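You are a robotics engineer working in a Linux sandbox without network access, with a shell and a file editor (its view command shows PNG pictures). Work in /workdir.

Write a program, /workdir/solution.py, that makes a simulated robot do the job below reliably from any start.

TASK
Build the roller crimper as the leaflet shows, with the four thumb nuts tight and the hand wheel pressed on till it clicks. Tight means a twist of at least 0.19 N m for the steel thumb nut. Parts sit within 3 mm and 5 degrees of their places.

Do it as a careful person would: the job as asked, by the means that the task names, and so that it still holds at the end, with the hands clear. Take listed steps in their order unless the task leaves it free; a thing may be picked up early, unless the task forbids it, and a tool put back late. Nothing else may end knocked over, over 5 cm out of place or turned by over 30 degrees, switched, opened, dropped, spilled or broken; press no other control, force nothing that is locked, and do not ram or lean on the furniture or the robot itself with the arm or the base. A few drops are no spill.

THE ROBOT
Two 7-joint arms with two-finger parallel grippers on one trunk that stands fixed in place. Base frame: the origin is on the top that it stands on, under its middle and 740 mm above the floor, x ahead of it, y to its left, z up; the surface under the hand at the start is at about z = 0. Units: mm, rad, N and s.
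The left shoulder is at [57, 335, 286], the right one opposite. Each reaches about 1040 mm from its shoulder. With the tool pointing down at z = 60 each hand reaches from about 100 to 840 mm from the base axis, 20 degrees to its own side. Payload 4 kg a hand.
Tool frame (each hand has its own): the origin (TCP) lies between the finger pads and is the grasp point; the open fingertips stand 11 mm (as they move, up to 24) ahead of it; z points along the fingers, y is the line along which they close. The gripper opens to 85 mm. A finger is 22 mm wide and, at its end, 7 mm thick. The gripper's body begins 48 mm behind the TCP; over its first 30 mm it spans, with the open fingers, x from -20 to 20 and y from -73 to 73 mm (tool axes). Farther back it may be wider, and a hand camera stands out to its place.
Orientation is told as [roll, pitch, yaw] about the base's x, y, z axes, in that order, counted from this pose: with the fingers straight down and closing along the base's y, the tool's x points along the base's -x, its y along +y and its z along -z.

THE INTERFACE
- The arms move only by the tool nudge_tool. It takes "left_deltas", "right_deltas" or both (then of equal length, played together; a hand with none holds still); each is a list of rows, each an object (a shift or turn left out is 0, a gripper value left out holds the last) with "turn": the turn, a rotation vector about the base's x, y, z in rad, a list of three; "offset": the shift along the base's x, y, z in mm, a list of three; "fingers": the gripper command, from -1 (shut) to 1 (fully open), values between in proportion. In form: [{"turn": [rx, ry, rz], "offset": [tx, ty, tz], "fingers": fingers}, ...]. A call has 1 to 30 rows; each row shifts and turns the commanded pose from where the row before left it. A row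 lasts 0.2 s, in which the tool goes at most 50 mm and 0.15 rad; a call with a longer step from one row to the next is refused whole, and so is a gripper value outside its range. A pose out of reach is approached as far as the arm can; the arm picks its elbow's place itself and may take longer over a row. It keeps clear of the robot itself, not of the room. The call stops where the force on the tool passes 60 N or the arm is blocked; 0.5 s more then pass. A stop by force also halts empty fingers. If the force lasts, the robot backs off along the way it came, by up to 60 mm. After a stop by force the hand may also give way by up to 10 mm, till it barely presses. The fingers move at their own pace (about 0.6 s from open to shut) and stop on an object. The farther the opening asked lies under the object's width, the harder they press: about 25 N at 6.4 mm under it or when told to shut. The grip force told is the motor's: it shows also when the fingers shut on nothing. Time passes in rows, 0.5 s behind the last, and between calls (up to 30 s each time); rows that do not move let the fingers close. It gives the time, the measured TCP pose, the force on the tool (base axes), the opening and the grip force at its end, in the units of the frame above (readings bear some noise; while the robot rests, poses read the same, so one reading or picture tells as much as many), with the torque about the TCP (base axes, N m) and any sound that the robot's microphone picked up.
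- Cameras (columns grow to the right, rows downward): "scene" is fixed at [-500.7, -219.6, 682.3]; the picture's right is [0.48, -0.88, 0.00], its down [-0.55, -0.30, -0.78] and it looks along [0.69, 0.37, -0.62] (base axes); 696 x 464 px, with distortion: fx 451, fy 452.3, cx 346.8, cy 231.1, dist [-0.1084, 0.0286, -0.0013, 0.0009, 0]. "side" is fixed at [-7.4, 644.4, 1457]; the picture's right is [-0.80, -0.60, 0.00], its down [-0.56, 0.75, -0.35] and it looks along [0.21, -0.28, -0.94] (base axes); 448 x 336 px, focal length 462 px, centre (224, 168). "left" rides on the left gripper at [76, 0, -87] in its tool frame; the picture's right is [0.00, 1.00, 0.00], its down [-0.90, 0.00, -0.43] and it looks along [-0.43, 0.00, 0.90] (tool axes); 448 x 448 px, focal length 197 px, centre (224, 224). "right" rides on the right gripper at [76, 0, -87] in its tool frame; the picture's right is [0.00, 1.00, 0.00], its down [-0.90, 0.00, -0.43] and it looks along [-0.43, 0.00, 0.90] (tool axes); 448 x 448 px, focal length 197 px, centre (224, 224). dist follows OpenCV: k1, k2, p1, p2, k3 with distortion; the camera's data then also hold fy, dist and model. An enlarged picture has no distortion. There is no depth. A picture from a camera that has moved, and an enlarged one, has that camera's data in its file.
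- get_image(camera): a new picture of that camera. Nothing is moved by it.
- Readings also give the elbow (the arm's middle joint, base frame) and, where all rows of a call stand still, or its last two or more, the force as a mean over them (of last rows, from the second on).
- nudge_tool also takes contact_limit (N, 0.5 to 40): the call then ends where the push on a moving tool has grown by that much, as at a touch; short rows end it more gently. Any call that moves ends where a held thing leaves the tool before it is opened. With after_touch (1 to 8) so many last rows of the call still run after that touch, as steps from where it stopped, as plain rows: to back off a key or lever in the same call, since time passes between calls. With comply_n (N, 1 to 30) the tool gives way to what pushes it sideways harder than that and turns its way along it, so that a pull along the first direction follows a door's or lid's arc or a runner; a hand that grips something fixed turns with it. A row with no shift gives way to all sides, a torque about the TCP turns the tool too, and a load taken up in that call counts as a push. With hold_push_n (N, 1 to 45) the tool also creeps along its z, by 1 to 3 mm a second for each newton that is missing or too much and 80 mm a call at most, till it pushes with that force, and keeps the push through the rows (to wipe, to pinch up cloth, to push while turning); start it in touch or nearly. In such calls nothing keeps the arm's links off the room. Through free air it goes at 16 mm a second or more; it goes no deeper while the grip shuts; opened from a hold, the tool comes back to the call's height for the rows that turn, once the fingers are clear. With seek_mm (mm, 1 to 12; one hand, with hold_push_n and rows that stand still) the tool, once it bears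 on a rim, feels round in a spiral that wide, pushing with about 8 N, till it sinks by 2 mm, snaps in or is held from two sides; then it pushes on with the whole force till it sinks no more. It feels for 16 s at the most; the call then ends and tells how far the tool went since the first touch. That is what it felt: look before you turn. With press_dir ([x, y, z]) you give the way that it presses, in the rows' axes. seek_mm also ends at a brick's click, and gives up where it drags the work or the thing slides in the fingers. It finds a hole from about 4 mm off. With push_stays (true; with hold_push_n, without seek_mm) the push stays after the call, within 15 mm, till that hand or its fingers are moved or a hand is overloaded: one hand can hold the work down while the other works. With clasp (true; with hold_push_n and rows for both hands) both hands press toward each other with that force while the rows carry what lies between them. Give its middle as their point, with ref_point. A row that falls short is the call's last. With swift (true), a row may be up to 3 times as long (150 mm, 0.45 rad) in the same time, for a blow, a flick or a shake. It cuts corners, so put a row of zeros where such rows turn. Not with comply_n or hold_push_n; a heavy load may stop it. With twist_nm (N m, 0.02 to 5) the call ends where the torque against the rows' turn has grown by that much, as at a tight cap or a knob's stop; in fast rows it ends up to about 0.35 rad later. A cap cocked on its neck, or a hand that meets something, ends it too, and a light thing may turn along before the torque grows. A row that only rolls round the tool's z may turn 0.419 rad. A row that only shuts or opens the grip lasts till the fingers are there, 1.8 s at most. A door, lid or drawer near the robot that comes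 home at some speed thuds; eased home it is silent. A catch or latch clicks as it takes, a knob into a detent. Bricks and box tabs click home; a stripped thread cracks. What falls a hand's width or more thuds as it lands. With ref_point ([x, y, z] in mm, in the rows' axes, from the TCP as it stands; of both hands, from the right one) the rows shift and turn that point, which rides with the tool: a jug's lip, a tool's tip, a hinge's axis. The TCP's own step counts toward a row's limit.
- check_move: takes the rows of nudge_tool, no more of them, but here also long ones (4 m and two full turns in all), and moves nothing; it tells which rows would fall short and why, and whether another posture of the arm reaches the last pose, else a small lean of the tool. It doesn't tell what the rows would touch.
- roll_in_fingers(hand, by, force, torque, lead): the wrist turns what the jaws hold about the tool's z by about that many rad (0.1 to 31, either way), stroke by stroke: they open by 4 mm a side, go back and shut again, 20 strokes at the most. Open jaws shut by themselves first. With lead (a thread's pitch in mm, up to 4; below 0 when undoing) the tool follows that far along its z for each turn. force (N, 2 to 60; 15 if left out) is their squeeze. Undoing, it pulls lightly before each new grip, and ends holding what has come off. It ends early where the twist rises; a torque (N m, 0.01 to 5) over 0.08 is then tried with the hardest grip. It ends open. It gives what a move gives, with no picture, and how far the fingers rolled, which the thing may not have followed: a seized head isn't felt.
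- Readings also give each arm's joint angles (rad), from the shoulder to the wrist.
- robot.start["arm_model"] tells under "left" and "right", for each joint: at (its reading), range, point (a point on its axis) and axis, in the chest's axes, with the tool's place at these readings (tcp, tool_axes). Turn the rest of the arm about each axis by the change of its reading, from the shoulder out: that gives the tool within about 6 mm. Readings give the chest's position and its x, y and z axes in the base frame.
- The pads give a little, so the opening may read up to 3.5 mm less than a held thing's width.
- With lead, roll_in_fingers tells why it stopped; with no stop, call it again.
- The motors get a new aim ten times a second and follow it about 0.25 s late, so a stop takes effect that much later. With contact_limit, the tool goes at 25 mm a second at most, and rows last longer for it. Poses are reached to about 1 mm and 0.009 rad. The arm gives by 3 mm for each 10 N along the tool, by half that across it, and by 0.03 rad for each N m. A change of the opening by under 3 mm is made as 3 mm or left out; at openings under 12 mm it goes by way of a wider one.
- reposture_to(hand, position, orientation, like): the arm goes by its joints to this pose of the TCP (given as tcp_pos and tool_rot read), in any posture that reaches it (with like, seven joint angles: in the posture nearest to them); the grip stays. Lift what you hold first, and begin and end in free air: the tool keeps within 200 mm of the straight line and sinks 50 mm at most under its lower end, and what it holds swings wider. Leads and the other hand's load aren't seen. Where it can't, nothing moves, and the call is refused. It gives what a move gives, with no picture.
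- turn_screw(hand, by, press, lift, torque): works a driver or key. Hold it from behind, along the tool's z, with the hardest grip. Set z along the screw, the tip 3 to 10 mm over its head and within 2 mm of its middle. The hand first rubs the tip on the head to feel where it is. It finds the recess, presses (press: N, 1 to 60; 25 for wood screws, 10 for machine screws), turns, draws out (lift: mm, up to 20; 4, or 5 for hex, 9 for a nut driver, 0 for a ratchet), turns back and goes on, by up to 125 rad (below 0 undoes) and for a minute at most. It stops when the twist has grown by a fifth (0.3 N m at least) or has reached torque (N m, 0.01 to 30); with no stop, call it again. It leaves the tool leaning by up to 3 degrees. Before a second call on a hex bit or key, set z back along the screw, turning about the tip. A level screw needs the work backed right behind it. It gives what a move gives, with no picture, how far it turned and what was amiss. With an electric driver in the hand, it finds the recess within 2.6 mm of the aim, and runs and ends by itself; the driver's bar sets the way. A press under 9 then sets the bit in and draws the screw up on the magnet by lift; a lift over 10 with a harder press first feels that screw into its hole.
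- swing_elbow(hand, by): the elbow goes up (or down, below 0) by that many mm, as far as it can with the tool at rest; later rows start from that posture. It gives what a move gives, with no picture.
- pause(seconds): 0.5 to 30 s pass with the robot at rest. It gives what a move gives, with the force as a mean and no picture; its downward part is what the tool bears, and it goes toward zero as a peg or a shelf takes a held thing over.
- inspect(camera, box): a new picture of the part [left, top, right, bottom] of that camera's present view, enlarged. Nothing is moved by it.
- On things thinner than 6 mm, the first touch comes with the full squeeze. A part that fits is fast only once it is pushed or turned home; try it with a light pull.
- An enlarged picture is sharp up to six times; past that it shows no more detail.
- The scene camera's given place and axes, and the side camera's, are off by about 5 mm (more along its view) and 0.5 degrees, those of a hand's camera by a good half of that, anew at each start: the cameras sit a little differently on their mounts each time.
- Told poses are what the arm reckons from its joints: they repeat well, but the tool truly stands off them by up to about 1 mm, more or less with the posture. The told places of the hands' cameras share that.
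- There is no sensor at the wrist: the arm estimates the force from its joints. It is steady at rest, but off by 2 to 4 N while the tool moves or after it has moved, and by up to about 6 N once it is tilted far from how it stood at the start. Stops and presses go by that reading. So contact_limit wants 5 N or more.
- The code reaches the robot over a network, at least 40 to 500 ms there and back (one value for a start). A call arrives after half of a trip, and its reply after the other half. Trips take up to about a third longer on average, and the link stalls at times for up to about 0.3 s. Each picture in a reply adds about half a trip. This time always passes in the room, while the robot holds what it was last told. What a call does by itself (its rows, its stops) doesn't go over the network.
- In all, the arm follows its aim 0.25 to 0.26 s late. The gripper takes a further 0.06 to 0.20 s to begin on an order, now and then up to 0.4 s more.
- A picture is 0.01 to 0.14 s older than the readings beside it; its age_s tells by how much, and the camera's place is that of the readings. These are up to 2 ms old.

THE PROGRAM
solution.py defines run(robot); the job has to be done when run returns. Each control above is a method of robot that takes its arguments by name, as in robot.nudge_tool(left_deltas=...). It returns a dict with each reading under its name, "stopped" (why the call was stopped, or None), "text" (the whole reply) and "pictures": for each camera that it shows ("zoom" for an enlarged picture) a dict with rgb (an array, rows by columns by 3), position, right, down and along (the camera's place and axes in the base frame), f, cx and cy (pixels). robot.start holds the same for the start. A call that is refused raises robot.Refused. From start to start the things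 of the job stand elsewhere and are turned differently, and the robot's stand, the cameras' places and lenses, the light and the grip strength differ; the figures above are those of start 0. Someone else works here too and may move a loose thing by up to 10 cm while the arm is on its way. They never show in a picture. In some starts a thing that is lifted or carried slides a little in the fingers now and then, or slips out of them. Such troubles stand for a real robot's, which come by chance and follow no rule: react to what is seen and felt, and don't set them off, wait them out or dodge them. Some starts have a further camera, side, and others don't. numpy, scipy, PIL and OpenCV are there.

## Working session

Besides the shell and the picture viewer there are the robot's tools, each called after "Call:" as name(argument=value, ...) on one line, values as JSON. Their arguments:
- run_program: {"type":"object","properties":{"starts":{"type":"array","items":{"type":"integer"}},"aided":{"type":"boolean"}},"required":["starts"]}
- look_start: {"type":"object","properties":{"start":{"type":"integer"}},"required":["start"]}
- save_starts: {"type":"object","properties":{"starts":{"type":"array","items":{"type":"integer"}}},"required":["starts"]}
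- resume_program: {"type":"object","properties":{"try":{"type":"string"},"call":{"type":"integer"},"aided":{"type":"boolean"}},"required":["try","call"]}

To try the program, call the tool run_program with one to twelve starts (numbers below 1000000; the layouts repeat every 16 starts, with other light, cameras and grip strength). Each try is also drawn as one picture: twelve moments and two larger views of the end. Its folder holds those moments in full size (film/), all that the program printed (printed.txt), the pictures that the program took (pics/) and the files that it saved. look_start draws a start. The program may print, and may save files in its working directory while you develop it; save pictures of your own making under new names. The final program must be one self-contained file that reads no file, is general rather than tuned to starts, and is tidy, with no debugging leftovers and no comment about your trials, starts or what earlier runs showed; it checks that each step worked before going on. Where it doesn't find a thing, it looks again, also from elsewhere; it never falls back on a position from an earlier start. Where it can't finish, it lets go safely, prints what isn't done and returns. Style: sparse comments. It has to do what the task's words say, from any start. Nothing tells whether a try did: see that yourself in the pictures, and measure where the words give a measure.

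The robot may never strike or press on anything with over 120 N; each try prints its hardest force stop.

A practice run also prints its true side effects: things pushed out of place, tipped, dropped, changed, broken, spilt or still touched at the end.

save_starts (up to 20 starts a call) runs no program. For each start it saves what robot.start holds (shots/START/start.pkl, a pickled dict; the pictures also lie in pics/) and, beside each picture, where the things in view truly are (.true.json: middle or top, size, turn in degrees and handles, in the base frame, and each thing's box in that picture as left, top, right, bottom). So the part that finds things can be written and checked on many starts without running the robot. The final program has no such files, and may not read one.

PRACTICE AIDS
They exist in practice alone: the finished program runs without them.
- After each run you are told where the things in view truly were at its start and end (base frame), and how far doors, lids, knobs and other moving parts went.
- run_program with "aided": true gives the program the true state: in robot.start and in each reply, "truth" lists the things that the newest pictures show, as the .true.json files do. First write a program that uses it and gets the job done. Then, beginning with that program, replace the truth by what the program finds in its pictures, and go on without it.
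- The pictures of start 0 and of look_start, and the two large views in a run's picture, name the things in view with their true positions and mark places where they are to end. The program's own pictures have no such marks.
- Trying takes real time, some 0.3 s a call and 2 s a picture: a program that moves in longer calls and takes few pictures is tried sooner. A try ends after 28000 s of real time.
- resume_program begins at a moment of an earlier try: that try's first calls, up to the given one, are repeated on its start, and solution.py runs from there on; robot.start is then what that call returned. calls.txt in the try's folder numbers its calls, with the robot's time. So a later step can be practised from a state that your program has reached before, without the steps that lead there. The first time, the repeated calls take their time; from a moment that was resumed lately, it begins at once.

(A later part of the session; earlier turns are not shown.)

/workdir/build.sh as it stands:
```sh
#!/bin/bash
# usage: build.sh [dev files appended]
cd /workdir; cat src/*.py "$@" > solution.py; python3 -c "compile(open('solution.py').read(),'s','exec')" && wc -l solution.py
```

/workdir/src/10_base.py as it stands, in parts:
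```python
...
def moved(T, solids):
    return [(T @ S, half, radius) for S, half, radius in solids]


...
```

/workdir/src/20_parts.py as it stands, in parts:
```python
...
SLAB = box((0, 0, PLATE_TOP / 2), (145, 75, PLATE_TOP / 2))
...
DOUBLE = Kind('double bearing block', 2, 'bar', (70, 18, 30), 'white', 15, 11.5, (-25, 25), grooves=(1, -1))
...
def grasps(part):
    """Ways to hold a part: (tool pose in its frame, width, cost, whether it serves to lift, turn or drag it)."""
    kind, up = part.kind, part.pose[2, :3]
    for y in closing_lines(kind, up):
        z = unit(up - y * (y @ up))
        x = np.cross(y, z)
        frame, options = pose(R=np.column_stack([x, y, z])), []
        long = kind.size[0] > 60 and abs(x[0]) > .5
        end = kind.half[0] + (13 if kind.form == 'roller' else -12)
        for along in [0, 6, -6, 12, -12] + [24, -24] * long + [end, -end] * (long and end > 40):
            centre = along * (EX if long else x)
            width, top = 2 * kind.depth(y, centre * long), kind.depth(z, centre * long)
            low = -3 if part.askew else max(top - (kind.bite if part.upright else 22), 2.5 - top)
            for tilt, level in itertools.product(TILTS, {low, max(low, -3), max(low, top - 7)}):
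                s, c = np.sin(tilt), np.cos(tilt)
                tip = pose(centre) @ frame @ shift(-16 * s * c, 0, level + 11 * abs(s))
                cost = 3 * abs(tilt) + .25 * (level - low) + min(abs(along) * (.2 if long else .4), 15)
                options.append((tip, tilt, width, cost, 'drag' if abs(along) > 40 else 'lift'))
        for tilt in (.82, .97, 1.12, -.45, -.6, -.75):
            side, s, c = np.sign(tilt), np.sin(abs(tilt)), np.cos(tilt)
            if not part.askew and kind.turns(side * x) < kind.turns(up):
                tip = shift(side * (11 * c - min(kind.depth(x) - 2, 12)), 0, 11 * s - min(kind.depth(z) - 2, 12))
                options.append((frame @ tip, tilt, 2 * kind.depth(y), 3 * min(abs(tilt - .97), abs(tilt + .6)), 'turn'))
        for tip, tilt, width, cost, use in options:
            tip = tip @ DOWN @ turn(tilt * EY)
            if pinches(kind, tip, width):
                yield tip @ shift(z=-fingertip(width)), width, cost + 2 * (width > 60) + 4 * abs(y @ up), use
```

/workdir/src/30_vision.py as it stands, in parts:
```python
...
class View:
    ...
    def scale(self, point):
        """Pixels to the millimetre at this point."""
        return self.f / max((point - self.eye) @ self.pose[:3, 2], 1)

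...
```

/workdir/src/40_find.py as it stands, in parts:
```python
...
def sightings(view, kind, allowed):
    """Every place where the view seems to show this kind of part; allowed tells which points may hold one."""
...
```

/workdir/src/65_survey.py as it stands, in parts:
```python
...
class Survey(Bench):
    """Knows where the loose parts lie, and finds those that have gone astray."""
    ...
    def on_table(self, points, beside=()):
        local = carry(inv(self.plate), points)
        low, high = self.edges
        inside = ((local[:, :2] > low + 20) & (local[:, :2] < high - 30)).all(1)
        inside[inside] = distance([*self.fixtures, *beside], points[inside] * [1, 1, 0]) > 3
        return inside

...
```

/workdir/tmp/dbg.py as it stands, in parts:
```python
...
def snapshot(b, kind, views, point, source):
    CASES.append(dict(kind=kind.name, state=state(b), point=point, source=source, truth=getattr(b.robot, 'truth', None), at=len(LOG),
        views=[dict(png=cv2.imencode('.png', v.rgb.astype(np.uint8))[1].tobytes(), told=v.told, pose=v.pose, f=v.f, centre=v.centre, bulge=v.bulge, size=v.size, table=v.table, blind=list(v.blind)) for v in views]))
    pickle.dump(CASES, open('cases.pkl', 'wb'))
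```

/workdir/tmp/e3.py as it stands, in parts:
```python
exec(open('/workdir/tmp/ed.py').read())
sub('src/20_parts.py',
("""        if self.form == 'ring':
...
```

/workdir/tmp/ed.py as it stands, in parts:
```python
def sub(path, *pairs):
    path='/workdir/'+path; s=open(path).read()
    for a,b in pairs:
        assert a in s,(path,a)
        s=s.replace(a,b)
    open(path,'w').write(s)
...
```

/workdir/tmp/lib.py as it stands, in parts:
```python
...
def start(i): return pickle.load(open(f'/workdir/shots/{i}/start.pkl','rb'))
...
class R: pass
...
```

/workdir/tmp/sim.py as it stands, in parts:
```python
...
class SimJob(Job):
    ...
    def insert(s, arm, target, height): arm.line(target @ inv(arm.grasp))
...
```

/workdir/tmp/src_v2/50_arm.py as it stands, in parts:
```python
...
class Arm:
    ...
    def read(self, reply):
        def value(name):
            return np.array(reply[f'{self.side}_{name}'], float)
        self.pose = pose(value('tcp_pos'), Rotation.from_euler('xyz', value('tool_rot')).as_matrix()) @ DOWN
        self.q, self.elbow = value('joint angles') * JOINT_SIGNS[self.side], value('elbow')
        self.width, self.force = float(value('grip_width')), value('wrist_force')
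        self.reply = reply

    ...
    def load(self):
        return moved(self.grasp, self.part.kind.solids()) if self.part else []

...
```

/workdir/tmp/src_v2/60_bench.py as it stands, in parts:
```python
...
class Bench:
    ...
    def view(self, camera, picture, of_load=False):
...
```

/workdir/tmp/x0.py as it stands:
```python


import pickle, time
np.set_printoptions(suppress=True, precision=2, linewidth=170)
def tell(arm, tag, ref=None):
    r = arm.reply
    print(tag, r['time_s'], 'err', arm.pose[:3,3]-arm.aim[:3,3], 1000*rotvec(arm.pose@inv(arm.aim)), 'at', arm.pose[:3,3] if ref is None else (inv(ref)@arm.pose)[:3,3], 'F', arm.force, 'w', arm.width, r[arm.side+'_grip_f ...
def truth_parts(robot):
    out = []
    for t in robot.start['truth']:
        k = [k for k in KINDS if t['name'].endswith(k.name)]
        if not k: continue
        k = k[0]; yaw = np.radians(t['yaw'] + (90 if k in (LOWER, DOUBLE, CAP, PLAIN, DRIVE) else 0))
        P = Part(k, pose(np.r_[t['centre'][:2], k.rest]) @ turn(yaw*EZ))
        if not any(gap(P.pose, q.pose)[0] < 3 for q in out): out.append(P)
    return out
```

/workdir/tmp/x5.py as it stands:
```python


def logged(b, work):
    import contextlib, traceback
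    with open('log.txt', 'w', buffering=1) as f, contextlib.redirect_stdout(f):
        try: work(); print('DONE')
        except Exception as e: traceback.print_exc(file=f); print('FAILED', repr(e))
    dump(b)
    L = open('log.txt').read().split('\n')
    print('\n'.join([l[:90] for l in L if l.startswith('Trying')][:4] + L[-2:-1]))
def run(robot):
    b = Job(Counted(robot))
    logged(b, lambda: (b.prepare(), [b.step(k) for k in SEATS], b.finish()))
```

```bash
cd /workdir && cat tmp/ed.py && python3 - <<'E'
import sys; sys.path.insert(0,'tmp')
from ed import *
sub('src/20_parts.py', "long = kind.size[0] > 60 and abs(x[0]) > .5", "long = bool(kind.size[0] > 60 and abs(x[0]) > .5)")
sub('src/20_parts.py', "[end, -end] * (long and end > 40)", "[end, -end] * (long and kind.size[0] > 100)")
E
(timeout 550 python3 tmp/sim.py 0 0 1 2 3 > tmp/s1.txt 2>&1 &  timeout 550 python3 tmp/sim.py 0 6 7 8 15 > tmp/s2.txt 2>&1; wait); cat tmp/s1.txt tmp/s2.txt
```

```text
def sub(path, *pairs):
    path='/workdir/'+path; s=open(path).read()
    for a,b in pairs:
        assert a in s,(path,a)
        s=s.replace(a,b)
    open(path,'w').write(s)
def between(path,a,b,new):
    path='/workdir/'+path; s=open(path).read(); i=s.index(a); j=len(s) if b is None else s.index(b,i)
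    open(path,'w').write(s[:i]+new+s[j:])
Traceback (most recent call last):
  File "/workdir/tmp/sim.py", line 77, in <module>
    try: [b.step(k) for k in SEATS]; b.finish()
          ~~~~~~^^^
  File "<string>", line 2005, in step
  File "<string>", line 1990, in advance
  File "<string>", line 1753, in fetch
  File "<string>", line 1753, in <genexpr>
  File "<string>", line 1646, in plan
  File "<string>", line 441, in grasps
TypeError: can't multiply sequence by non-int of type 'numpy.bool'
Traceback (most recent call last):
  File "/workdir/tmp/sim.py", line 77, in <module>
    try: [b.step(k) for k in SEATS]; b.finish()
          ~~~~~~^^^
  File "<string>", line 2005, in step
  File "<string>", line 1990, in advance
  File "<string>", line 1753, in fetch
  File "<string>", line 1753, in <genexpr>
  File "<string>", line 1646, in plan
  File "<string>", line 441, in grasps
TypeError: can't multiply sequence by non-int of type 'numpy.bool'Traceback (most recent call last):
  File "<stdin>", line 3, in <module>
  File "/workdir/tmp/ed.py", line 3, in sub
    for a,b in pairs:
        ^^^
ValueError: too many values to unpack (expected 2)
```

```bash
cd /workdir && python3 - <<'E'
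import sys; sys.path.insert(0,'tmp')
from ed import *
sub('src/20_parts.py', ("long = kind.size[0] > 60 and abs(x[0]) > .5", "long = bool(kind.size[0] > 60 and abs(x[0]) > .5)"),
 ("[end, -end] * (long and end > 40)", "[end, -end] * (long and kind.size[0] > 100)"))
E
(timeout 550 python3 tmp/sim.py 0 0 1 2 3 > tmp/s1.txt 2>&1 &  timeout 550 python3 tmp/sim.py 0 6 7 8 15 > tmp/s2.txt 2>&1; wait); cat tmp/s1.txt tmp/s2.txt
```

```text
0 ok time 136 robot 357 {'other': 26, 'fix': 11} [] relays 2 tilts ['0.4', '0.2', '0.2', '0.1', '0.4', '0.4', '0.2', '0.8', '0.1']
1 ok time 62 robot 308 {'other': 69, 'fix': 19} [] relays 0 tilts ['0.2', '0.4', '0.1', '0.1']
2 ok time 66 robot 307 {'other': 27, 'fix': 16} [] relays 0 tilts ['0.1', '0.2', '0.1', '0.1', '0.1']
3 ok time 125 robot 397 {'other': 29, 'fix': 12} [] relays 3 tilts ['0.1', '0.3', '0.2', '0.1', '0.1', '0.4', '0.1', '0.4', '0.1', '0.2', '0.3', '0.1', '0.6']
6 ok time 91 robot 351 {'other': 35, 'fix': 10} [] relays 1 tilts ['0.1', '0.4', '0.1', '0.4', '0.1']
7 ok time 79 robot 308 {'other': 11, 'fix': 14} [] relays 0 tilts ['0.4', '0.1', '0.1', '0.1', '0.1', '0.1']
8 ok time 131 robot 382 {'other': 24, 'fix': 11} [] relays 1 tilts ['0.2', '0.1', '0.3', '0.2', '0.2', '0.6', '0.2', '0.4', '0.4', '0.4', '0.1', '0.1', '0.3']
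15 ok time 72 robot 315 {'other': 30, 'fix': 12} [] relays 1 tilts ['0.4', '0.2', '0.2', '0.1', '0.1', '0.1']
```

```bash
cd /workdir && ./build.sh tmp/dbg.py tmp/x5.py
```

```text
2099 solution.py
```

Call:
run_program(starts=[0,3,6,8,15,7])

```text
start 0: the program ran to its end; ended at 190 s after 71 calls; force stops 0; side effects: none; picture: runs/028_start0/film.png
truly, at the start (base frame, mm): lower bearing block middle [84.0, 67.0, 13.0], turned 91.0 degrees; lower bearing block middle [289.0, -310.0, 13.0], turned -86.0 degrees; plain roller middle [482.0, 266.0, 23.0], turned -135.0 degrees; double bearing block middle [210.0, -29.0, 15.0], turned -49.0 degrees; double bearing block middle [181.0, 153.0, 15.0], turned 70.0 degrees; drive roller middle [585.0, 280.0, 23.0], turned -133.0 degrees; bearing cap middle [484.0, 67.0, 14.0], turned 143.0 degrees; bearing cap middle [56.0, -150.0, 14.0], turned -1.0 degrees; spring bush middle [22.0, 163.0, 8.0], turned -7.0 degrees; spring bush middle [37.0, -245.0, 8.0], turned 126.0 degrees; spring bush middle [-53.0, -183.0, 8.0], turned -48.0 degrees; spring bush middle [95.0, -37.0, 8.0], turned -28.0 degrees; feed table middle [475.0, 500.0, 20.0], turned -133.0 degrees; depth stop middle [732.0, 396.0, 26.0], turned 54.0 degrees; steel thumb nut middle [-96.0, 0.0, 7.0], turned -41.0 degrees; steel thumb nut middle [-72.0, 105.0, 7.0], turned -161.0 degrees
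truly, at the end (base frame, mm): lower bearing block middle [114.0, 95.0, 9.0], turned -35.0 degrees; lower bearing block middle [280.0, 42.0, 23.0], turned 45.0 degrees; plain roller middle [482.0, 266.0, 23.0], turned -135.0 degrees; double bearing block middle [210.0, -29.0, 15.0], turned -49.0 degrees; double bearing block middle [181.0, 153.0, 15.0], turned 70.0 degrees; drive roller middle [585.0, 280.0, 23.0], turned -133.0 degrees; bearing cap middle [484.0, 67.0, 14.0], turned 143.0 degrees; bearing cap middle [56.0, -150.0, 14.0], turned -1.0 degrees; spring bush middle [22.0, 163.0, 8.0], turned -7.0 degrees; spring bush middle [37.0, -245.0, 8.0], turned 126.0 degrees; spring bush middle [-53.0, -183.0, 8.0], turned -48.0 degrees; spring bush middle [95.0, -37.0, 8.0], turned -28.0 degrees; feed table middle [475.0, 500.0, 20.0], turned -133.0 degrees; depth stop middle [732.0, 396.0, 26.0], turned 54.0 degrees; steel thumb nut middle [-96.0, 0.0, 7.0], turned -41.0 degrees; steel thumb nut middle [-72.0, 105.0, 7.0], turned -161.0 degrees
Trying again: the lower bearing block slipped out of the fingers.
FAILED AttributeError("Can't get local object 'Counted.__getattr__.<locals>.call'")

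start 3: the program ran to its end; ended at 727 s after 282 calls; force stops 0; side effects: none; picture: runs/028_start3/film.png
truly, at the start (base frame, mm): lower bearing block middle [163.0, -280.0, 13.0], turned 25.0 degrees; lower bearing block middle [113.0, -30.0, 13.0], turned -93.0 degrees; plain roller middle [266.0, 344.0, 23.0], turned -98.0 degrees; double bearing block middle [105.0, 144.0, 15.0], turned -138.0 degrees; double bearing block middle [386.0, -286.0, 15.0], turned -32.0 degrees; drive roller middle [318.0, 417.0, 23.0], turned -93.0 degrees; bearing cap middle [133.0, -181.0, 14.0], turned -69.0 degrees; bearing cap middle [544.0, -116.0, 14.0], turned -123.0 degrees; spring bush middle [291.0, -79.0, 8.0], turned 105.0 degrees; spring bush middle [245.0, -69.0, 8.0], turned -33.0 degrees; spring bush middle [60.0, -260.0, 8.0], turned -76.0 degrees; spring bush middle [460.0, -164.0, 8.0], turned 16.0 degrees; feed table middle [211.0, 633.0, 20.0], turned -177.0 degrees; depth stop middle [113.0, 496.0, 26.0], turned -2.0 degrees; steel thumb nut middle [36.0, -177.0, 7.0], turned 112.0 degrees; steel thumb nut middle [342.0, -65.0, 7.0], turned -98.0 degrees
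truly, at the end (base frame, mm): lower bearing block middle [268.0, 273.0, 23.0], turned -90.0 degrees; lower bearing block middle [268.0, 28.0, 23.0], turned -90.0 degrees; plain roller middle [269.0, 149.0, 35.0], turned 180.0 degrees; double bearing block middle [268.0, 273.0, 51.0], turned 90.0 degrees; double bearing block middle [269.0, 28.0, 51.0], turned -90.0 degrees; drive roller middle [269.0, 139.0, 65.0], turned -180.0 degrees; bearing cap middle [268.0, 28.0, 80.0], turned -90.0 degrees; bearing cap middle [268.0, 272.0, 80.0], turned 90.0 degrees; spring bush middle [293.0, 28.0, 102.0], turned 114.0 degrees; spring bush middle [243.0, 272.0, 102.0], turned -2.0 degrees; spring bush middle [324.0, 270.0, 18.0], turned 28.0 degrees; spring bush middle [243.0, 27.0, 102.0], turned 8.0 degrees; feed table middle [211.0, 633.0, 20.0], turned -177.0 degrees; depth stop middle [113.0, 496.0, 26.0], turned -2.0 degrees; steel thumb nut middle [36.0, -177.0, 7.0], turned 112.0 degrees; steel thumb nut middle [342.0, -65.0, 7.0], turned -98.0 degrees
Trying again: the spring bush is not seen in its seat.
FAILED AttributeError("Can't get local object 'Counted.__getattr__.<locals>.call'")

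start 6: the program ran to its end; ended at 1782 s after 448 calls; force stops 0; side effects: none; picture: runs/028_start6/film.png
truly, at the start (base frame, mm): lower bearing block middle [92.0, 139.0, 13.0], turned -82.0 degrees; lower bearing block middle [185.0, 238.0, 13.0], turned 39.0 degrees; plain roller middle [479.0, 304.0, 23.0], turned -137.0 degrees; double bearing block middle [106.0, -172.0, 15.0], turned 96.0 degrees; double bearing block middle [158.0, -44.0, 15.0], turned 130.0 degrees; drive roller middle [597.0, 274.0, 23.0], turned -139.0 degrees; bearing cap middle [-118.0, -45.0, 14.0], turned 31.0 degrees; bearing cap middle [301.0, -257.0, 14.0], turned 67.0 degrees; spring bush middle [275.0, -31.0, 8.0], turned -99.0 degrees; spring bush middle [252.0, -288.0, 8.0], turned -41.0 degrees; spring bush middle [255.0, -199.0, 8.0], turned -140.0 degrees; spring bush middle [372.0, -20.0, 8.0], turned -81.0 degrees; feed table middle [591.0, 371.0, 20.0], turned -42.0 degrees; depth stop middle [724.0, 399.0, 26.0], turned -107.0 degrees; steel thumb nut middle [4.0, 173.0, 7.0], turned 156.0 degrees; steel thumb nut middle [83.0, -92.0, 7.0], turned -174.0 degrees
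truly, at the end (base frame, mm): lower bearing block middle [280.0, 43.0, 23.0], turned 46.0 degrees; lower bearing block middle [452.0, 215.0, 23.0], turned -135.0 degrees; plain roller middle [367.0, 130.0, 36.0], turned -45.0 degrees; double bearing block middle [452.0, 215.0, 51.0], turned 45.0 degrees; double bearing block middle [280.0, 43.0, 51.0], turned -135.0 degrees; drive roller middle [360.0, 123.0, 66.0], turned 135.0 degrees; bearing cap middle [453.0, 215.0, 80.0], turned -135.0 degrees; bearing cap middle [280.0, 43.0, 80.0], turned 45.0 degrees; spring bush middle [470.0, 198.0, 102.0], turned -53.0 degrees; spring bush middle [297.0, 25.0, 102.0], turned -17.0 degrees; spring bush middle [262.0, 60.0, 102.0], turned -116.0 degrees; spring bush middle [434.0, 233.0, 102.0], turned -36.0 degrees; feed table middle [327.0, 167.0, 30.0], turned 45.0 degrees; depth stop middle [398.0, 97.0, 36.0], turned -135.0 degrees; steel thumb nut middle [262.0, 60.0, 117.0], turned 30.0 degrees; steel thumb nut middle [470.0, 198.0, 117.0], turned -121.0 degrees
DONE

start 8: the program ran to its end; ended at 129 s after 50 calls; force stops 0; side effects: none; picture: runs/028_start8/film.png
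truly, at the start (base frame, mm): lower bearing block middle [82.0, -123.0, 13.0], turned -118.0 degrees; lower bearing block middle [340.0, -191.0, 13.0], turned 153.0 degrees; plain roller middle [209.0, 98.0, 23.0], turned -83.0 degrees; double bearing block middle [156.0, -601.0, 15.0], turned -85.0 degrees; double bearing block middle [318.0, -322.0, 15.0], turned -133.0 degrees; drive roller middle [261.0, 190.0, 23.0], turned -93.0 degrees; bearing cap middle [428.0, -576.0, 14.0], turned -82.0 degrees; bearing cap middle [326.0, -508.0, 14.0], turned 31.0 degrees; spring bush middle [388.0, -345.0, 8.0], turned -14.0 degrees; spring bush middle [97.0, -534.0, 8.0], turned -24.0 degrees; spring bush middle [-66.0, -371.0, 8.0], turned -91.0 degrees; spring bush middle [358.0, -427.0, 8.0], turned 16.0 degrees; feed table middle [224.0, 258.0, 20.0], turned -179.0 degrees; depth stop middle [201.0, 392.0, 26.0], turned -178.0 degrees; steel thumb nut middle [160.0, -421.0, 7.0], turned -138.0 degrees; steel thumb nut middle [96.0, -247.0, 7.0], turned -127.0 degrees
truly, at the end (base frame, mm): lower bearing block middle [82.0, -123.0, 13.0], turned -118.0 degrees; lower bearing block middle [218.0, 21.0, 23.0], turned -90.0 degrees; plain roller middle [209.0, 98.0, 23.0], turned -83.0 degrees; double bearing block middle [156.0, -601.0, 15.0], turned -85.0 degrees; double bearing block middle [318.0, -322.0, 15.0], turned -133.0 degrees; drive roller middle [261.0, 190.0, 23.0], turned -93.0 degrees; bearing cap middle [428.0, -576.0, 14.0], turned -82.0 degrees; bearing cap middle [326.0, -508.0, 14.0], turned 31.0 degrees; spring bush middle [388.0, -345.0, 8.0], turned -14.0 degrees; spring bush middle [97.0, -534.0, 8.0], turned -24.0 degrees; spring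 bush middle [-66.0, -371.0, 8.0], turned -91.0 degrees; spring bush middle [358.0, -427.0, 8.0], turned 16.0 degrees; feed table middle [224.0, 258.0, 20.0], turned -179.0 degrees; depth stop middle [201.0, 392.0, 26.0], turned -178.0 degrees; steel thumb nut middle [160.0, -421.0, 7.0], turned -138.0 degrees; steel thumb nut middle [96.0, -247.0, 7.0], turned -127.0 degrees
Trying again: the lower bearing block slipped out of the fingers.
FAILED AttributeError("Can't get local object 'Counted.__getattr__.<locals>.call'")

start 15: the program ran to its end; ended at 163 s after 60 calls; force stops 0; side effects: none; picture: runs/028_start15/film.png
truly, at the start (base frame, mm): lower bearing block middle [424.0, -125.0, 13.0], turned -82.0 degrees; lower bearing block middle [633.0, -90.0, 13.0], turned -93.0 degrees; plain roller middle [333.0, 334.0, 23.0], turned -91.0 degrees; double bearing block middle [516.0, -120.0, 15.0], turned 53.0 degrees; double bearing block middle [221.0, 154.0, 15.0], turned 2.0 degrees; drive roller middle [449.0, 439.0, 23.0], turned -89.0 degrees; bearing cap middle [431.0, -43.0, 14.0], turned -44.0 degrees; bearing cap middle [374.0, -303.0, 14.0], turned -104.0 degrees; spring bush middle [273.0, -33.0, 8.0], turned 166.0 degrees; spring bush middle [449.0, -202.0, 8.0], turned 74.0 degrees; spring bush middle [488.0, -29.0, 8.0], turned 165.0 degrees; spring bush middle [491.0, 77.0, 8.0], turned 159.0 degrees; feed table middle [380.0, 506.0, 20.0], turned 3.0 degrees; depth stop middle [473.0, 572.0, 26.0], turned 6.0 degrees; steel thumb nut middle [272.0, -167.0, 7.0], turned 37.0 degrees; steel thumb nut middle [138.0, 107.0, 7.0], turned -8.0 degrees
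truly, at the end (base frame, mm): lower bearing block middle [369.0, 28.0, 23.0], turned -90.0 degrees; lower bearing block middle [660.0, -165.0, 13.0], turned -100.0 degrees; plain roller middle [333.0, 334.0, 23.0], turned -91.0 degrees; double bearing block middle [516.0, -120.0, 15.0], turned 53.0 degrees; double bearing block middle [221.0, 154.0, 15.0], turned 2.0 degrees; drive roller middle [449.0, 439.0, 23.0], turned -89.0 degrees; bearing cap middle [431.0, -43.0, 14.0], turned -44.0 degrees; bearing cap middle [374.0, -303.0, 14.0], turned -104.0 degrees; spring bush middle [273.0, -33.0, 8.0], turned 166.0 degrees; spring bush middle [449.0, -202.0, 8.0], turned 74.0 degrees; spring bush middle [488.0, -29.0, 8.0], turned 165.0 degrees; spring bush middle [491.0, 77.0, 8.0], turned 159.0 degrees; feed table middle [380.0, 506.0, 20.0], turned 3.0 degrees; depth stop middle [473.0, 572.0, 26.0], turned 6.0 degrees; steel thumb nut middle [272.0, -167.0, 7.0], turned 37.0 degrees; steel thumb nut middle [138.0, 107.0, 7.0], turned -8.0 degrees
Trying again: the lower bearing block could not be picked up where it lay.
FAILED AttributeError("Can't get local object 'Counted.__getattr__.<locals>.call'")

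start 7: the program ran to its end; ended at 290 s after 131 calls; force stops 0; side effects: none; picture: runs/028_start7/film.png
truly, at the start (base frame, mm): lower bearing block middle [219.0, 0.0, 13.0], turned -171.0 degrees; lower bearing block middle [132.0, 245.0, 13.0], turned 138.0 degrees; plain roller middle [309.0, 393.0, 23.0], turned -90.0 degrees; double bearing block middle [440.0, 149.0, 15.0], turned 151.0 degrees; double bearing block middle [4.0, -113.0, 15.0], turned -152.0 degrees; drive roller middle [366.0, 460.0, 23.0], turned -93.0 degrees; bearing cap middle [174.0, -328.0, 14.0], turned -142.0 degrees; bearing cap middle [227.0, -96.0, 14.0], turned -19.0 degrees; spring bush middle [531.0, -59.0, 8.0], turned 161.0 degrees; spring bush middle [434.0, 346.0, 8.0], turned -32.0 degrees; spring bush middle [372.0, -72.0, 8.0], turned 175.0 degrees; spring bush middle [475.0, -80.0, 8.0], turned -10.0 degrees; feed table middle [343.0, 540.0, 20.0], turned -13.0 degrees; depth stop middle [336.0, 650.0, 26.0], turned -148.0 degrees; steel thumb nut middle [438.0, 73.0, 7.0], turned 95.0 degrees; steel thumb nut middle [234.0, -370.0, 7.0], turned 69.0 degrees
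truly, at the end (base frame, mm): lower bearing block middle [318.0, 78.0, 23.0], turned -90.0 degrees; lower bearing block middle [319.0, 322.0, 23.0], turned 91.0 degrees; plain roller middle [319.0, 200.0, 36.0], turned 180.0 degrees; double bearing block middle [319.0, 78.0, 51.0], turned 90.0 degrees; double bearing block middle [4.0, -113.0, 15.0], turned -152.0 degrees; drive roller middle [366.0, 460.0, 23.0], turned -93.0 degrees; bearing cap middle [174.0, -328.0, 14.0], turned -142.0 degrees; bearing cap middle [227.0, -96.0, 14.0], turned -19.0 degrees; spring bush middle [531.0, -59.0, 8.0], turned 161.0 degrees; spring bush middle [434.0, 346.0, 8.0], turned -32.0 degrees; spring bush middle [372.0, -72.0, 8.0], turned 175.0 degrees; spring bush middle [475.0, -80.0, 8.0], turned -10.0 degrees; feed table middle [343.0, 540.0, 20.0], turned -13.0 degrees; depth stop middle [336.0, 650.0, 26.0], turned -148.0 degrees; steel thumb nut middle [438.0, 73.0, 7.0], turned 95.0 degrees; steel thumb nut middle [234.0, -370.0, 7.0], turned 69.0 degrees
Trying again: the double bearing block could not be picked up where it lay.
FAILED AttributeError("Can't get local object 'Counted.__getattr__.<locals>.call'")
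```

```bash
cd /workdir && sed -i "s/truth=getattr(b.robot, 'truth', None)/truth=None/" tmp/dbg.py && tail -32 runs/028_start7/log.txt | head -22 | cut -c1-220; echo; grep -n "Trying" -B32 runs/028_start3/log.txt | cut -c1-220; cat tmp/v5.py
```

```text
plan double bearing block left [429. 172.  15.] 0.93 0.0 40.0 lift True [ 0.  0. 28.]
   fitted 24 0.09 [] [-7.42 -5.26 -0.  ]
Trying again: the double bearing block could not be picked up where it lay.
## double bearing block call 118 t 276.7
   overview 25 [[258.0, 226.0]]
   overview 26 [[258.0, 226.0], [343.0, 303.0], [71.0, 273.0]]
   wide 27 [345.7 297.3 109. ] 0.56
   wide 28 [345.7 297.3 109. ] 0.39
   wide 29 [344.11 300.28  57.  ] -0.18
Traceback (most recent call last):
  File "solution.py", line 2092, in logged
    try: work(); print('DONE')
         ~~~~^^
  File "solution.py", line 2099, in <lambda>
    logged(b, lambda: (b.prepare(), [b.step(k) for k in SEATS], b.finish()))
                                     ~~~~~~^^^
  File "solution.py", line 2005, in step
    self.advance(kind)
    ~~~~~~~~~~~~^^^^^^
  File "solution.py", line 1987, in advance
    self.hunt(kind, self.plate[:3, 3] if lead is None else lead)
    ~~~~~~~~~^^^^^^^^^^^^^^^^^^^^^^^^^^^^^^^^^^^^^^^^^^^^^^^^^^^

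110-## spring bush call 216 t 542.1
111-plan spring bush left [ 461. -166.    8.] 0.03 0.0 38.0 lift True [ 0.  0. 19.]
112-   fitted 52 0.84 0.91 [-0.78  0.79  0.  ]
113-   shut 564.0 err [-0.2 -0.3  0.2] [-1. -4.  5.] z 27.5 F [-0.4  0.7 -0.4] w 15.2  
114-   in hand 53 0.61 [-0.27 -0.72  0.79] [ 1.65 -0.74  0.  ]
115-   slid 54 0.61 [-0.29 -0.69  0.75] [ 2.63 -0.89 -0.  ]
116-   plate 55 0.99 [ 0.45 -1.12] [2.79]
117-   insert 0.0 0.0 left [-0.1  -0.34  0.09] 577.3 err [-0.2 -0.   1.4] [-4. -4.  3.] z 120.8 F [-0.3 -0.2  3.7] w 15.2  
118-   confirm 56 0.76 [ 0.88 -0.52  0.16] [ 0.07 -2.09 -0.  ]
119-## spring bush call 232 t 580.3
120-plan spring bush right [246. -71.   8.] 0.12 0.0 38.0 lift True [ 0.  0. 19.]
121-   fitted 57 0.81 0.97 [-0.71  0.87  0.  ]
122-   shut 606.1 err [-0.5 -0.6  0.5] [-4. -1. -2.] z 27.8 F [ 0.  -0.7  2.4] w 15.6  
123-   in hand 58 0.66 [-0.54 -0.19  0.21] [-0.71  5.15  0.  ]
124-   slid 59 0.68 [-0.49 -0.14  0.31] [-0.41  6.66  0.  ]
125-   plate 60 1.0 [ 0.63 -0.12] [0.03]
126-   insert 0.0 0.0 left [-0.37  0.12 -0.09] 629.7 err [-0.4 -0.2  1.9] [-0. -1. -1.] z 121.5 F [-0.7  0.   4.1] w 15.6  
127-   confirm 61 0.76 [-0.11  0.08  0.68] [ 1.36 -2.99 -0.  ]
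128-## spring bush call 251 t 632.8
129-plan spring bush left [  60. -261.    8.] 8.19 0.4 38.0 lift True [-8. 14. 22.]
130-   fitted 62 0.73 0.84 [ 0.13 -0.36  0.  ]
131-   shut 669.6 err [-0.1  0.3 -0.3] [ 3.  4. -5.] z 29.3 F [ 0.1 -0.3  0.1] w 15.2  
132-   in hand 63 0.52 [0.05 1.94 0.78] [-1.48 -6.43 -0.  ]
133-   slid 64 0.7 [ 4.02 -5.46 -4.36] [12.59  5.04 -0.  ]
134-   plate 65 0.94 [-0.28 -0.71] [1.46]
135-   STOP 688.5 err [0. 0. 0.] [-0.  0. -0.] z 149.5 F [ 0.3 -0.1 -1.4] w 15.2 stopped in row 5 (left hand): the force on the tool changed by as much as was asked; the commanded pose now li 
136-   insert 0.0 0.0 left [-0.6   0.65 22.21] 688.5 err [0. 0. 0.] [-0.  0. -0.] z 149.5 F [ 0.3 -0.1 -1.4] w 15.2 stopped in row 5 (left hand): the force on the tool changed by as much as was asked; the commanded pose 
137-   STOP 690.2 err [0. 0. 0.] [ 0. -0. -0.] z 148.7 F [ 0.9 -0.4 -1.1] w 14.8 stopped in row 4 (left hand): the force on the tool changed by as much as was asked; the commanded pose now li 
138-     on [-1.05  0.74 21.53] 690.2 err [0. 0. 0.] [ 0. -0. -0.] z 148.7 F [ 0.9 -0.4 -1.1] w 14.8 stopped in row 4 (left hand): the force on the tool changed by as much as was asked; the commanded pose now li 
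139-   STOP 708.0 err [0. 0. 0.] [-0.  0. -0.] z 121.5 F [-0.2 -1.5 -0.2] w 14.8 stopped in row 6 (left hand): it sank and bears again, or is held from two sides; the commanded pose is now th ['the left tool went since t
140-     seek [-2.13  3.47 -5.41] 708.0 err [0. 0. 0.] [-0.  0. -0.] z 121.5 F [-0.2 -1.5 -0.2] w 14.8 stopped in row 6 (left hand): it sank and bears again, or is held from two sides; the commanded pose is now th ['the 
141-   confirm 66 0.15 [ 4.35 -4.51  0.12] [ 0.14  3.99 -0.  ]
142:Trying again: the spring bush is not seen in its seat.
# usage: v5.py size run idx...  (examine entries: picture with outline + paint)
exec(open('/workdir/tmp/lib.py').read())
n=int(sys.argv[1]); ims=[]; C={}
for a in sys.argv[3:]:
    r,i=a.split(':'); L=C.setdefault(r,None) or getlog(f'/workdir/runs/{r}'); C[r]=L; e=L[int(i)]
    im=overlay(e['v'],[(KN[e['kind']].outline,e['T'],(0,255,0))] if e['kind'] else [],n/e['v'].size[0],.85)
    if 'paint' in e:
        p=cv2.resize(cv2.imdecode(np.frombuffer(e['paint'],np.uint8),0),im.shape[1::-1])
        cv2.drawContours(im,cv2.findContours((p>127).astype(np.uint8),cv2.RETR_LIST,cv2.CHAIN_APPROX_NONE)[0],-1,(255,0,255),1)
    ims.append(label(im,f"{a} {e['tag']}"))
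show(ims,int(sys.argv[2]))
```

```bash
cd /workdir && python3 tmp/v5.py 400 3 028_start3:62 028_start3:63 028_start3:64 028_start3:58 028_start3:53 028_start3:66 && head -30 runs/028_start7/log.txt | cut -c1-200
```

```text
calibrate left 0.98
calibrate right 0.98
   stock 0 ['hand '] 19
   stock 1 ['hand '] 19
   stock 2 [] 19
## lower bearing block call 24 t 75.8
plan lower bearing block left [220.  -0.  13.] 0.22 0.0 40.0 lift True [ 0.  0. 25.]
   fitted 3 0.94 0.93 [-2.09  0.   -0.  ]
   shut 96.0 err [-0.  -0.3  0.8] [-2. -2.  6.] z 38.5 F [0.5 0.  1.3] w 18.0  
   in hand 4 0.7 [ 1.27  0.17 -0.69] [1.94 4.39 5.22]
   slid 5 0.7 [ 1.27  0.17 -0.68] [2.78 4.61 4.99]
   plate 6 0.99 [ 0.06 -2.32] [11.47]
   insert 0.0 0.0 left [-0.06 -0.19 -0.89] 111.1 err [0.2 0.2 0.9] [ 2. -6.  8.] z 48.3 F [1.6 0.4 1. ] w 18.0  
   confirm 7 0.92 [-1.13 -0.18 -1.43] [ 0.35 -7.56 14.53]
## lower bearing block call 42 t 114.4
plan lower bearing block right [133. 244.  13.] 8.2 0.4 40.0 lift True [-28.   0.  27.]
   fitted 8 0.93 0.9 [-0.47  1.06 -0.  ]
   shut 136.6 err [-0.5  0.   0.8] [ 1. -1. -1.] z 40.9 F [-0.2  1.6  1.1] w 18.0  
   in hand 9 0.95 [ 0.54 -0.03 -0.3 ] [ -0.78  -6.25 -12.19]
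   slid 10 0.95 [ 0.59 -0.03 -0.33] [ -1.    -6.57 -12.15]
   plate 11 0.98 [-0.4  -0.22] [2.99]
   STOP 151.5 err [0. 0. 0.] [ 0.  0. -0.] z 148.2 F [0.5 1.1 1.9] w 18.0 stopped in row 8 (right hand): the force on the tool changed by as much as was asked; the commanded pose now l 
   insert 0.0 0.0 left [-0.02  0.39 96.91] 151.5 err [0. 0. 0.] [ 0.  0. -0.] z 148.2 F [0.5 1.1 1.9] w 18.0 stopped in row 8 (right hand): the force on the tool changed by as much as was asked; the c
   STOP 153.1 err [0. 0. 0.] [ 0.  0. -0.] z 148.2 F [ 1.5 -0.5  1.2] w 18.0 stopped in row 5 (right hand): the force on the tool changed by as much as was asked; the commanded pose now l 
     on [-0.02  0.59 96.91] 153.1 err [0. 0. 0.] [ 0.  0. -0.] z 148.2 F [ 1.5 -0.5  1.2] w 18.0 stopped in row 5 (right hand): the force on the tool changed by as much as was asked; the commanded pos
     seek [ 0.55  0.03 15.11] 164.7 err [0. 0. 0.] [ 0. -0. -0.] z 67.3 F [ 1.5 -0.7 -0.9] w 18.0  ['the right tool went since the first touch: [1.5, -1.6, -80.5]']
     on [ 0.61 -0.11  0.57] 166.5 err [ 0.  -0.1  1.5] [-1. -2. -0.] z 52.7 F [1.8 0.2 3.2] w 18.0  
   confirm 12 0.87 [ 0.31  0.71 -1.38] [  2.24 -11.68  21.53]
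## plain roller call 64 t 169.8
plan plain roller left [310. 393.  23.] 1.3 0.1 44.6 lift True [ 1.  0. 17.]
```

View /workdir/tmp/a.png

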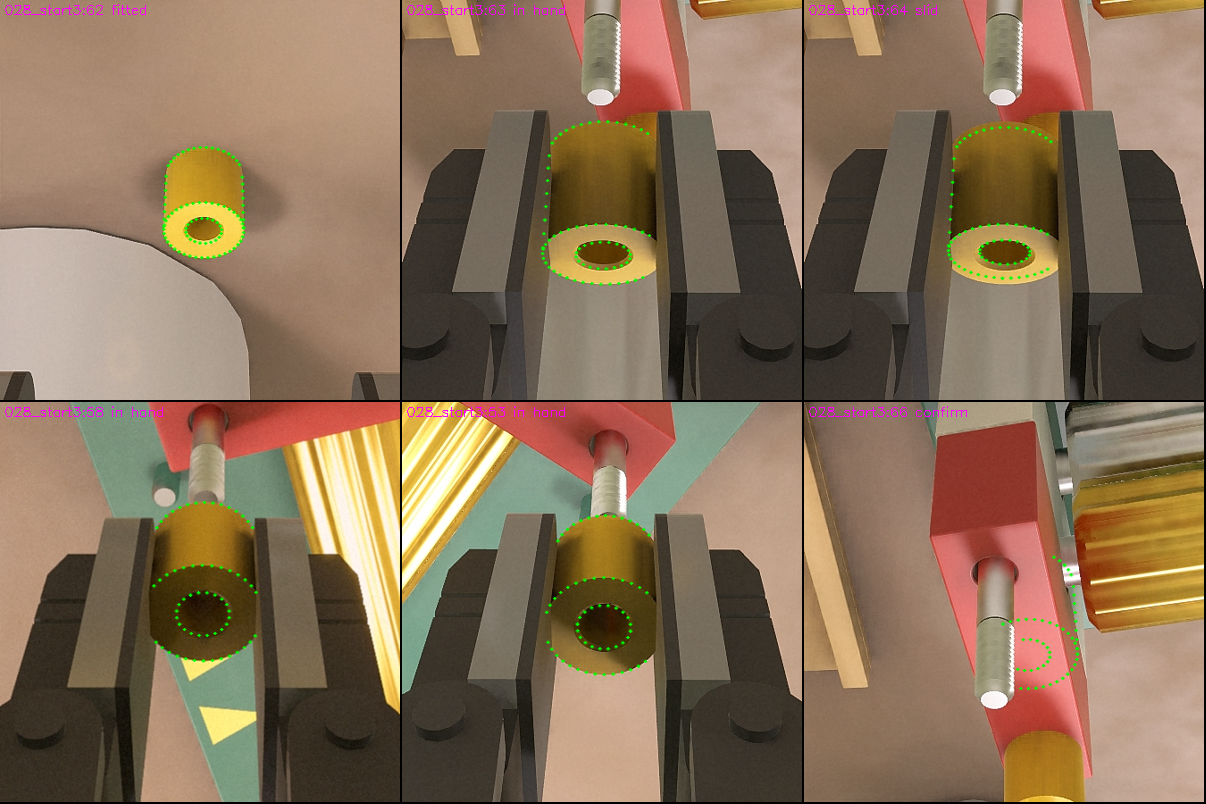

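```bash
cd /workdir && grep -n "plan double" -A2 runs/028_start7/log.txt | cut -c1-200; python3 - <<'E'
exec(open('/workdir/tmp/lib.py').read())
S=pickle.load(open('runs/028_start7/states.pkl','rb')); s=S[min(S)]
for n,T,sc,a in s['loose']: print(n,T[:3,3].round(),round(sc,2))
r=R(); r.start=start(7); b=Survey(r)
b.plate,b.edges,b.fixtures=s['plate'],s['edges'],s['fixtures']
for c,p in r.start['pictures'].items():
    v=b.view(c,p); print(c,[(round(sc,2),T[:3,3].round().tolist(),round(v.scale(T[:3,3]),2)) for sc,T in sightings(v,DOUBLE,lambda p:b.on_table(p,moved(b.plate,[SLAB])))])
E
python3 tmp/v5.py 400 3 028_start7:0 028_start7:1 028_start7:2
```

```text
40:plan double bearing block left [442. 145.  15.] 8.52 0.0 84.0 lift False [ 0.  0. 20.]
41-   fitted 18 0.99 0.94 [-2.75  3.69 -0.  ]
42-   shut 218.5 err [-0.3 -0.6  0.9] [ 2. -7.  2.] z 35.7 F [ 0.7 -0.6  0.3] w 69.8  
--
47:plan double bearing block right [178.  10.  15.] 0.34 0.0 40.0 lift True [ 0.  0. 28.]
48-   fitted 19 0.99 0.91 [-0.09 -0.7  -0.  ]
49-   shut 246.6 err [ 0.3 -0.2 -0.3] [-3.  1.  1.] z 42.4 F [0.6 0.8 1.1] w 18.0  
--
56:plan double bearing block left [429. 172.  15.] 0.93 0.0 40.0 lift True [ 0.  0. 28.]
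57-   fitted 24 0.09 [] [-7.42 -5.26 -0.  ]
58-Trying again: the double bearing block could not be picked up where it lay.
bearing cap [ 173. -333.   14.] 1.0
spring bush [435. 346.   8.] 1.0
spring bush [532. -61.   8.] 1.0
spring bush [476. -81.   8.] 1.0
spring bush [372. -74.   8.] 0.99
bearing cap [227. -97.  14.] 0.99
thumb nut [439.  71.   7.] 0.95
double bearing block [442. 145.  15.] 0.95
depth stop [335. 647.  26.] 0.91
plain roller [310. 393.  23.] 0.9
lower bearing block [133. 244.  13.] 0.89
thumb nut [ 457. -261.    7.] 0.89
thumb nut [ 225. -356.    7.] 0.88
lower bearing block [220.  -0.  13.] 0.88
thumb nut [338. -24.   7.] 0.86
hand wheel [ 398. -175.   30.] 0.81
double bearing block [429. 172.  15.] 0.7
feed table [343. 544.  20.] 0.7
drive roller [355. 463.  23.] 0.67
scene [(0.51, [214.0, 441.0, 15.0], np.float64(0.36)), (0.45, [246.0, 441.0, 15.0], np.float64(0.36)), (0.47, [381.0, 442.0, 15.0], np.float64(0.37)), (0.81, [429.0, 172.0, 15.0], np.float64(0.44)), (0.78, [-12.0, -93.0, 15.0], np.float64(0.47))]
right [(0.87, [443.0, 148.0, 15.0], np.float64(0.44))]
left [(0.54, [384.0, 391.0, 15.0], np.float64(0.74)), (0.52, [343.0, 393.0, 15.0], np.float64(0.79)), (0.44, [362.0, 391.0, 15.0], np.float64(0.77)), (0.94, [440.0, 145.0, 15.0], np.float64(0.68))]
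side [(0.4, [656.0, 855.0, 15.0], np.float64(0.28)), (0.42, [407.0, 71.0, 15.0], np.float64(0.28))]
```

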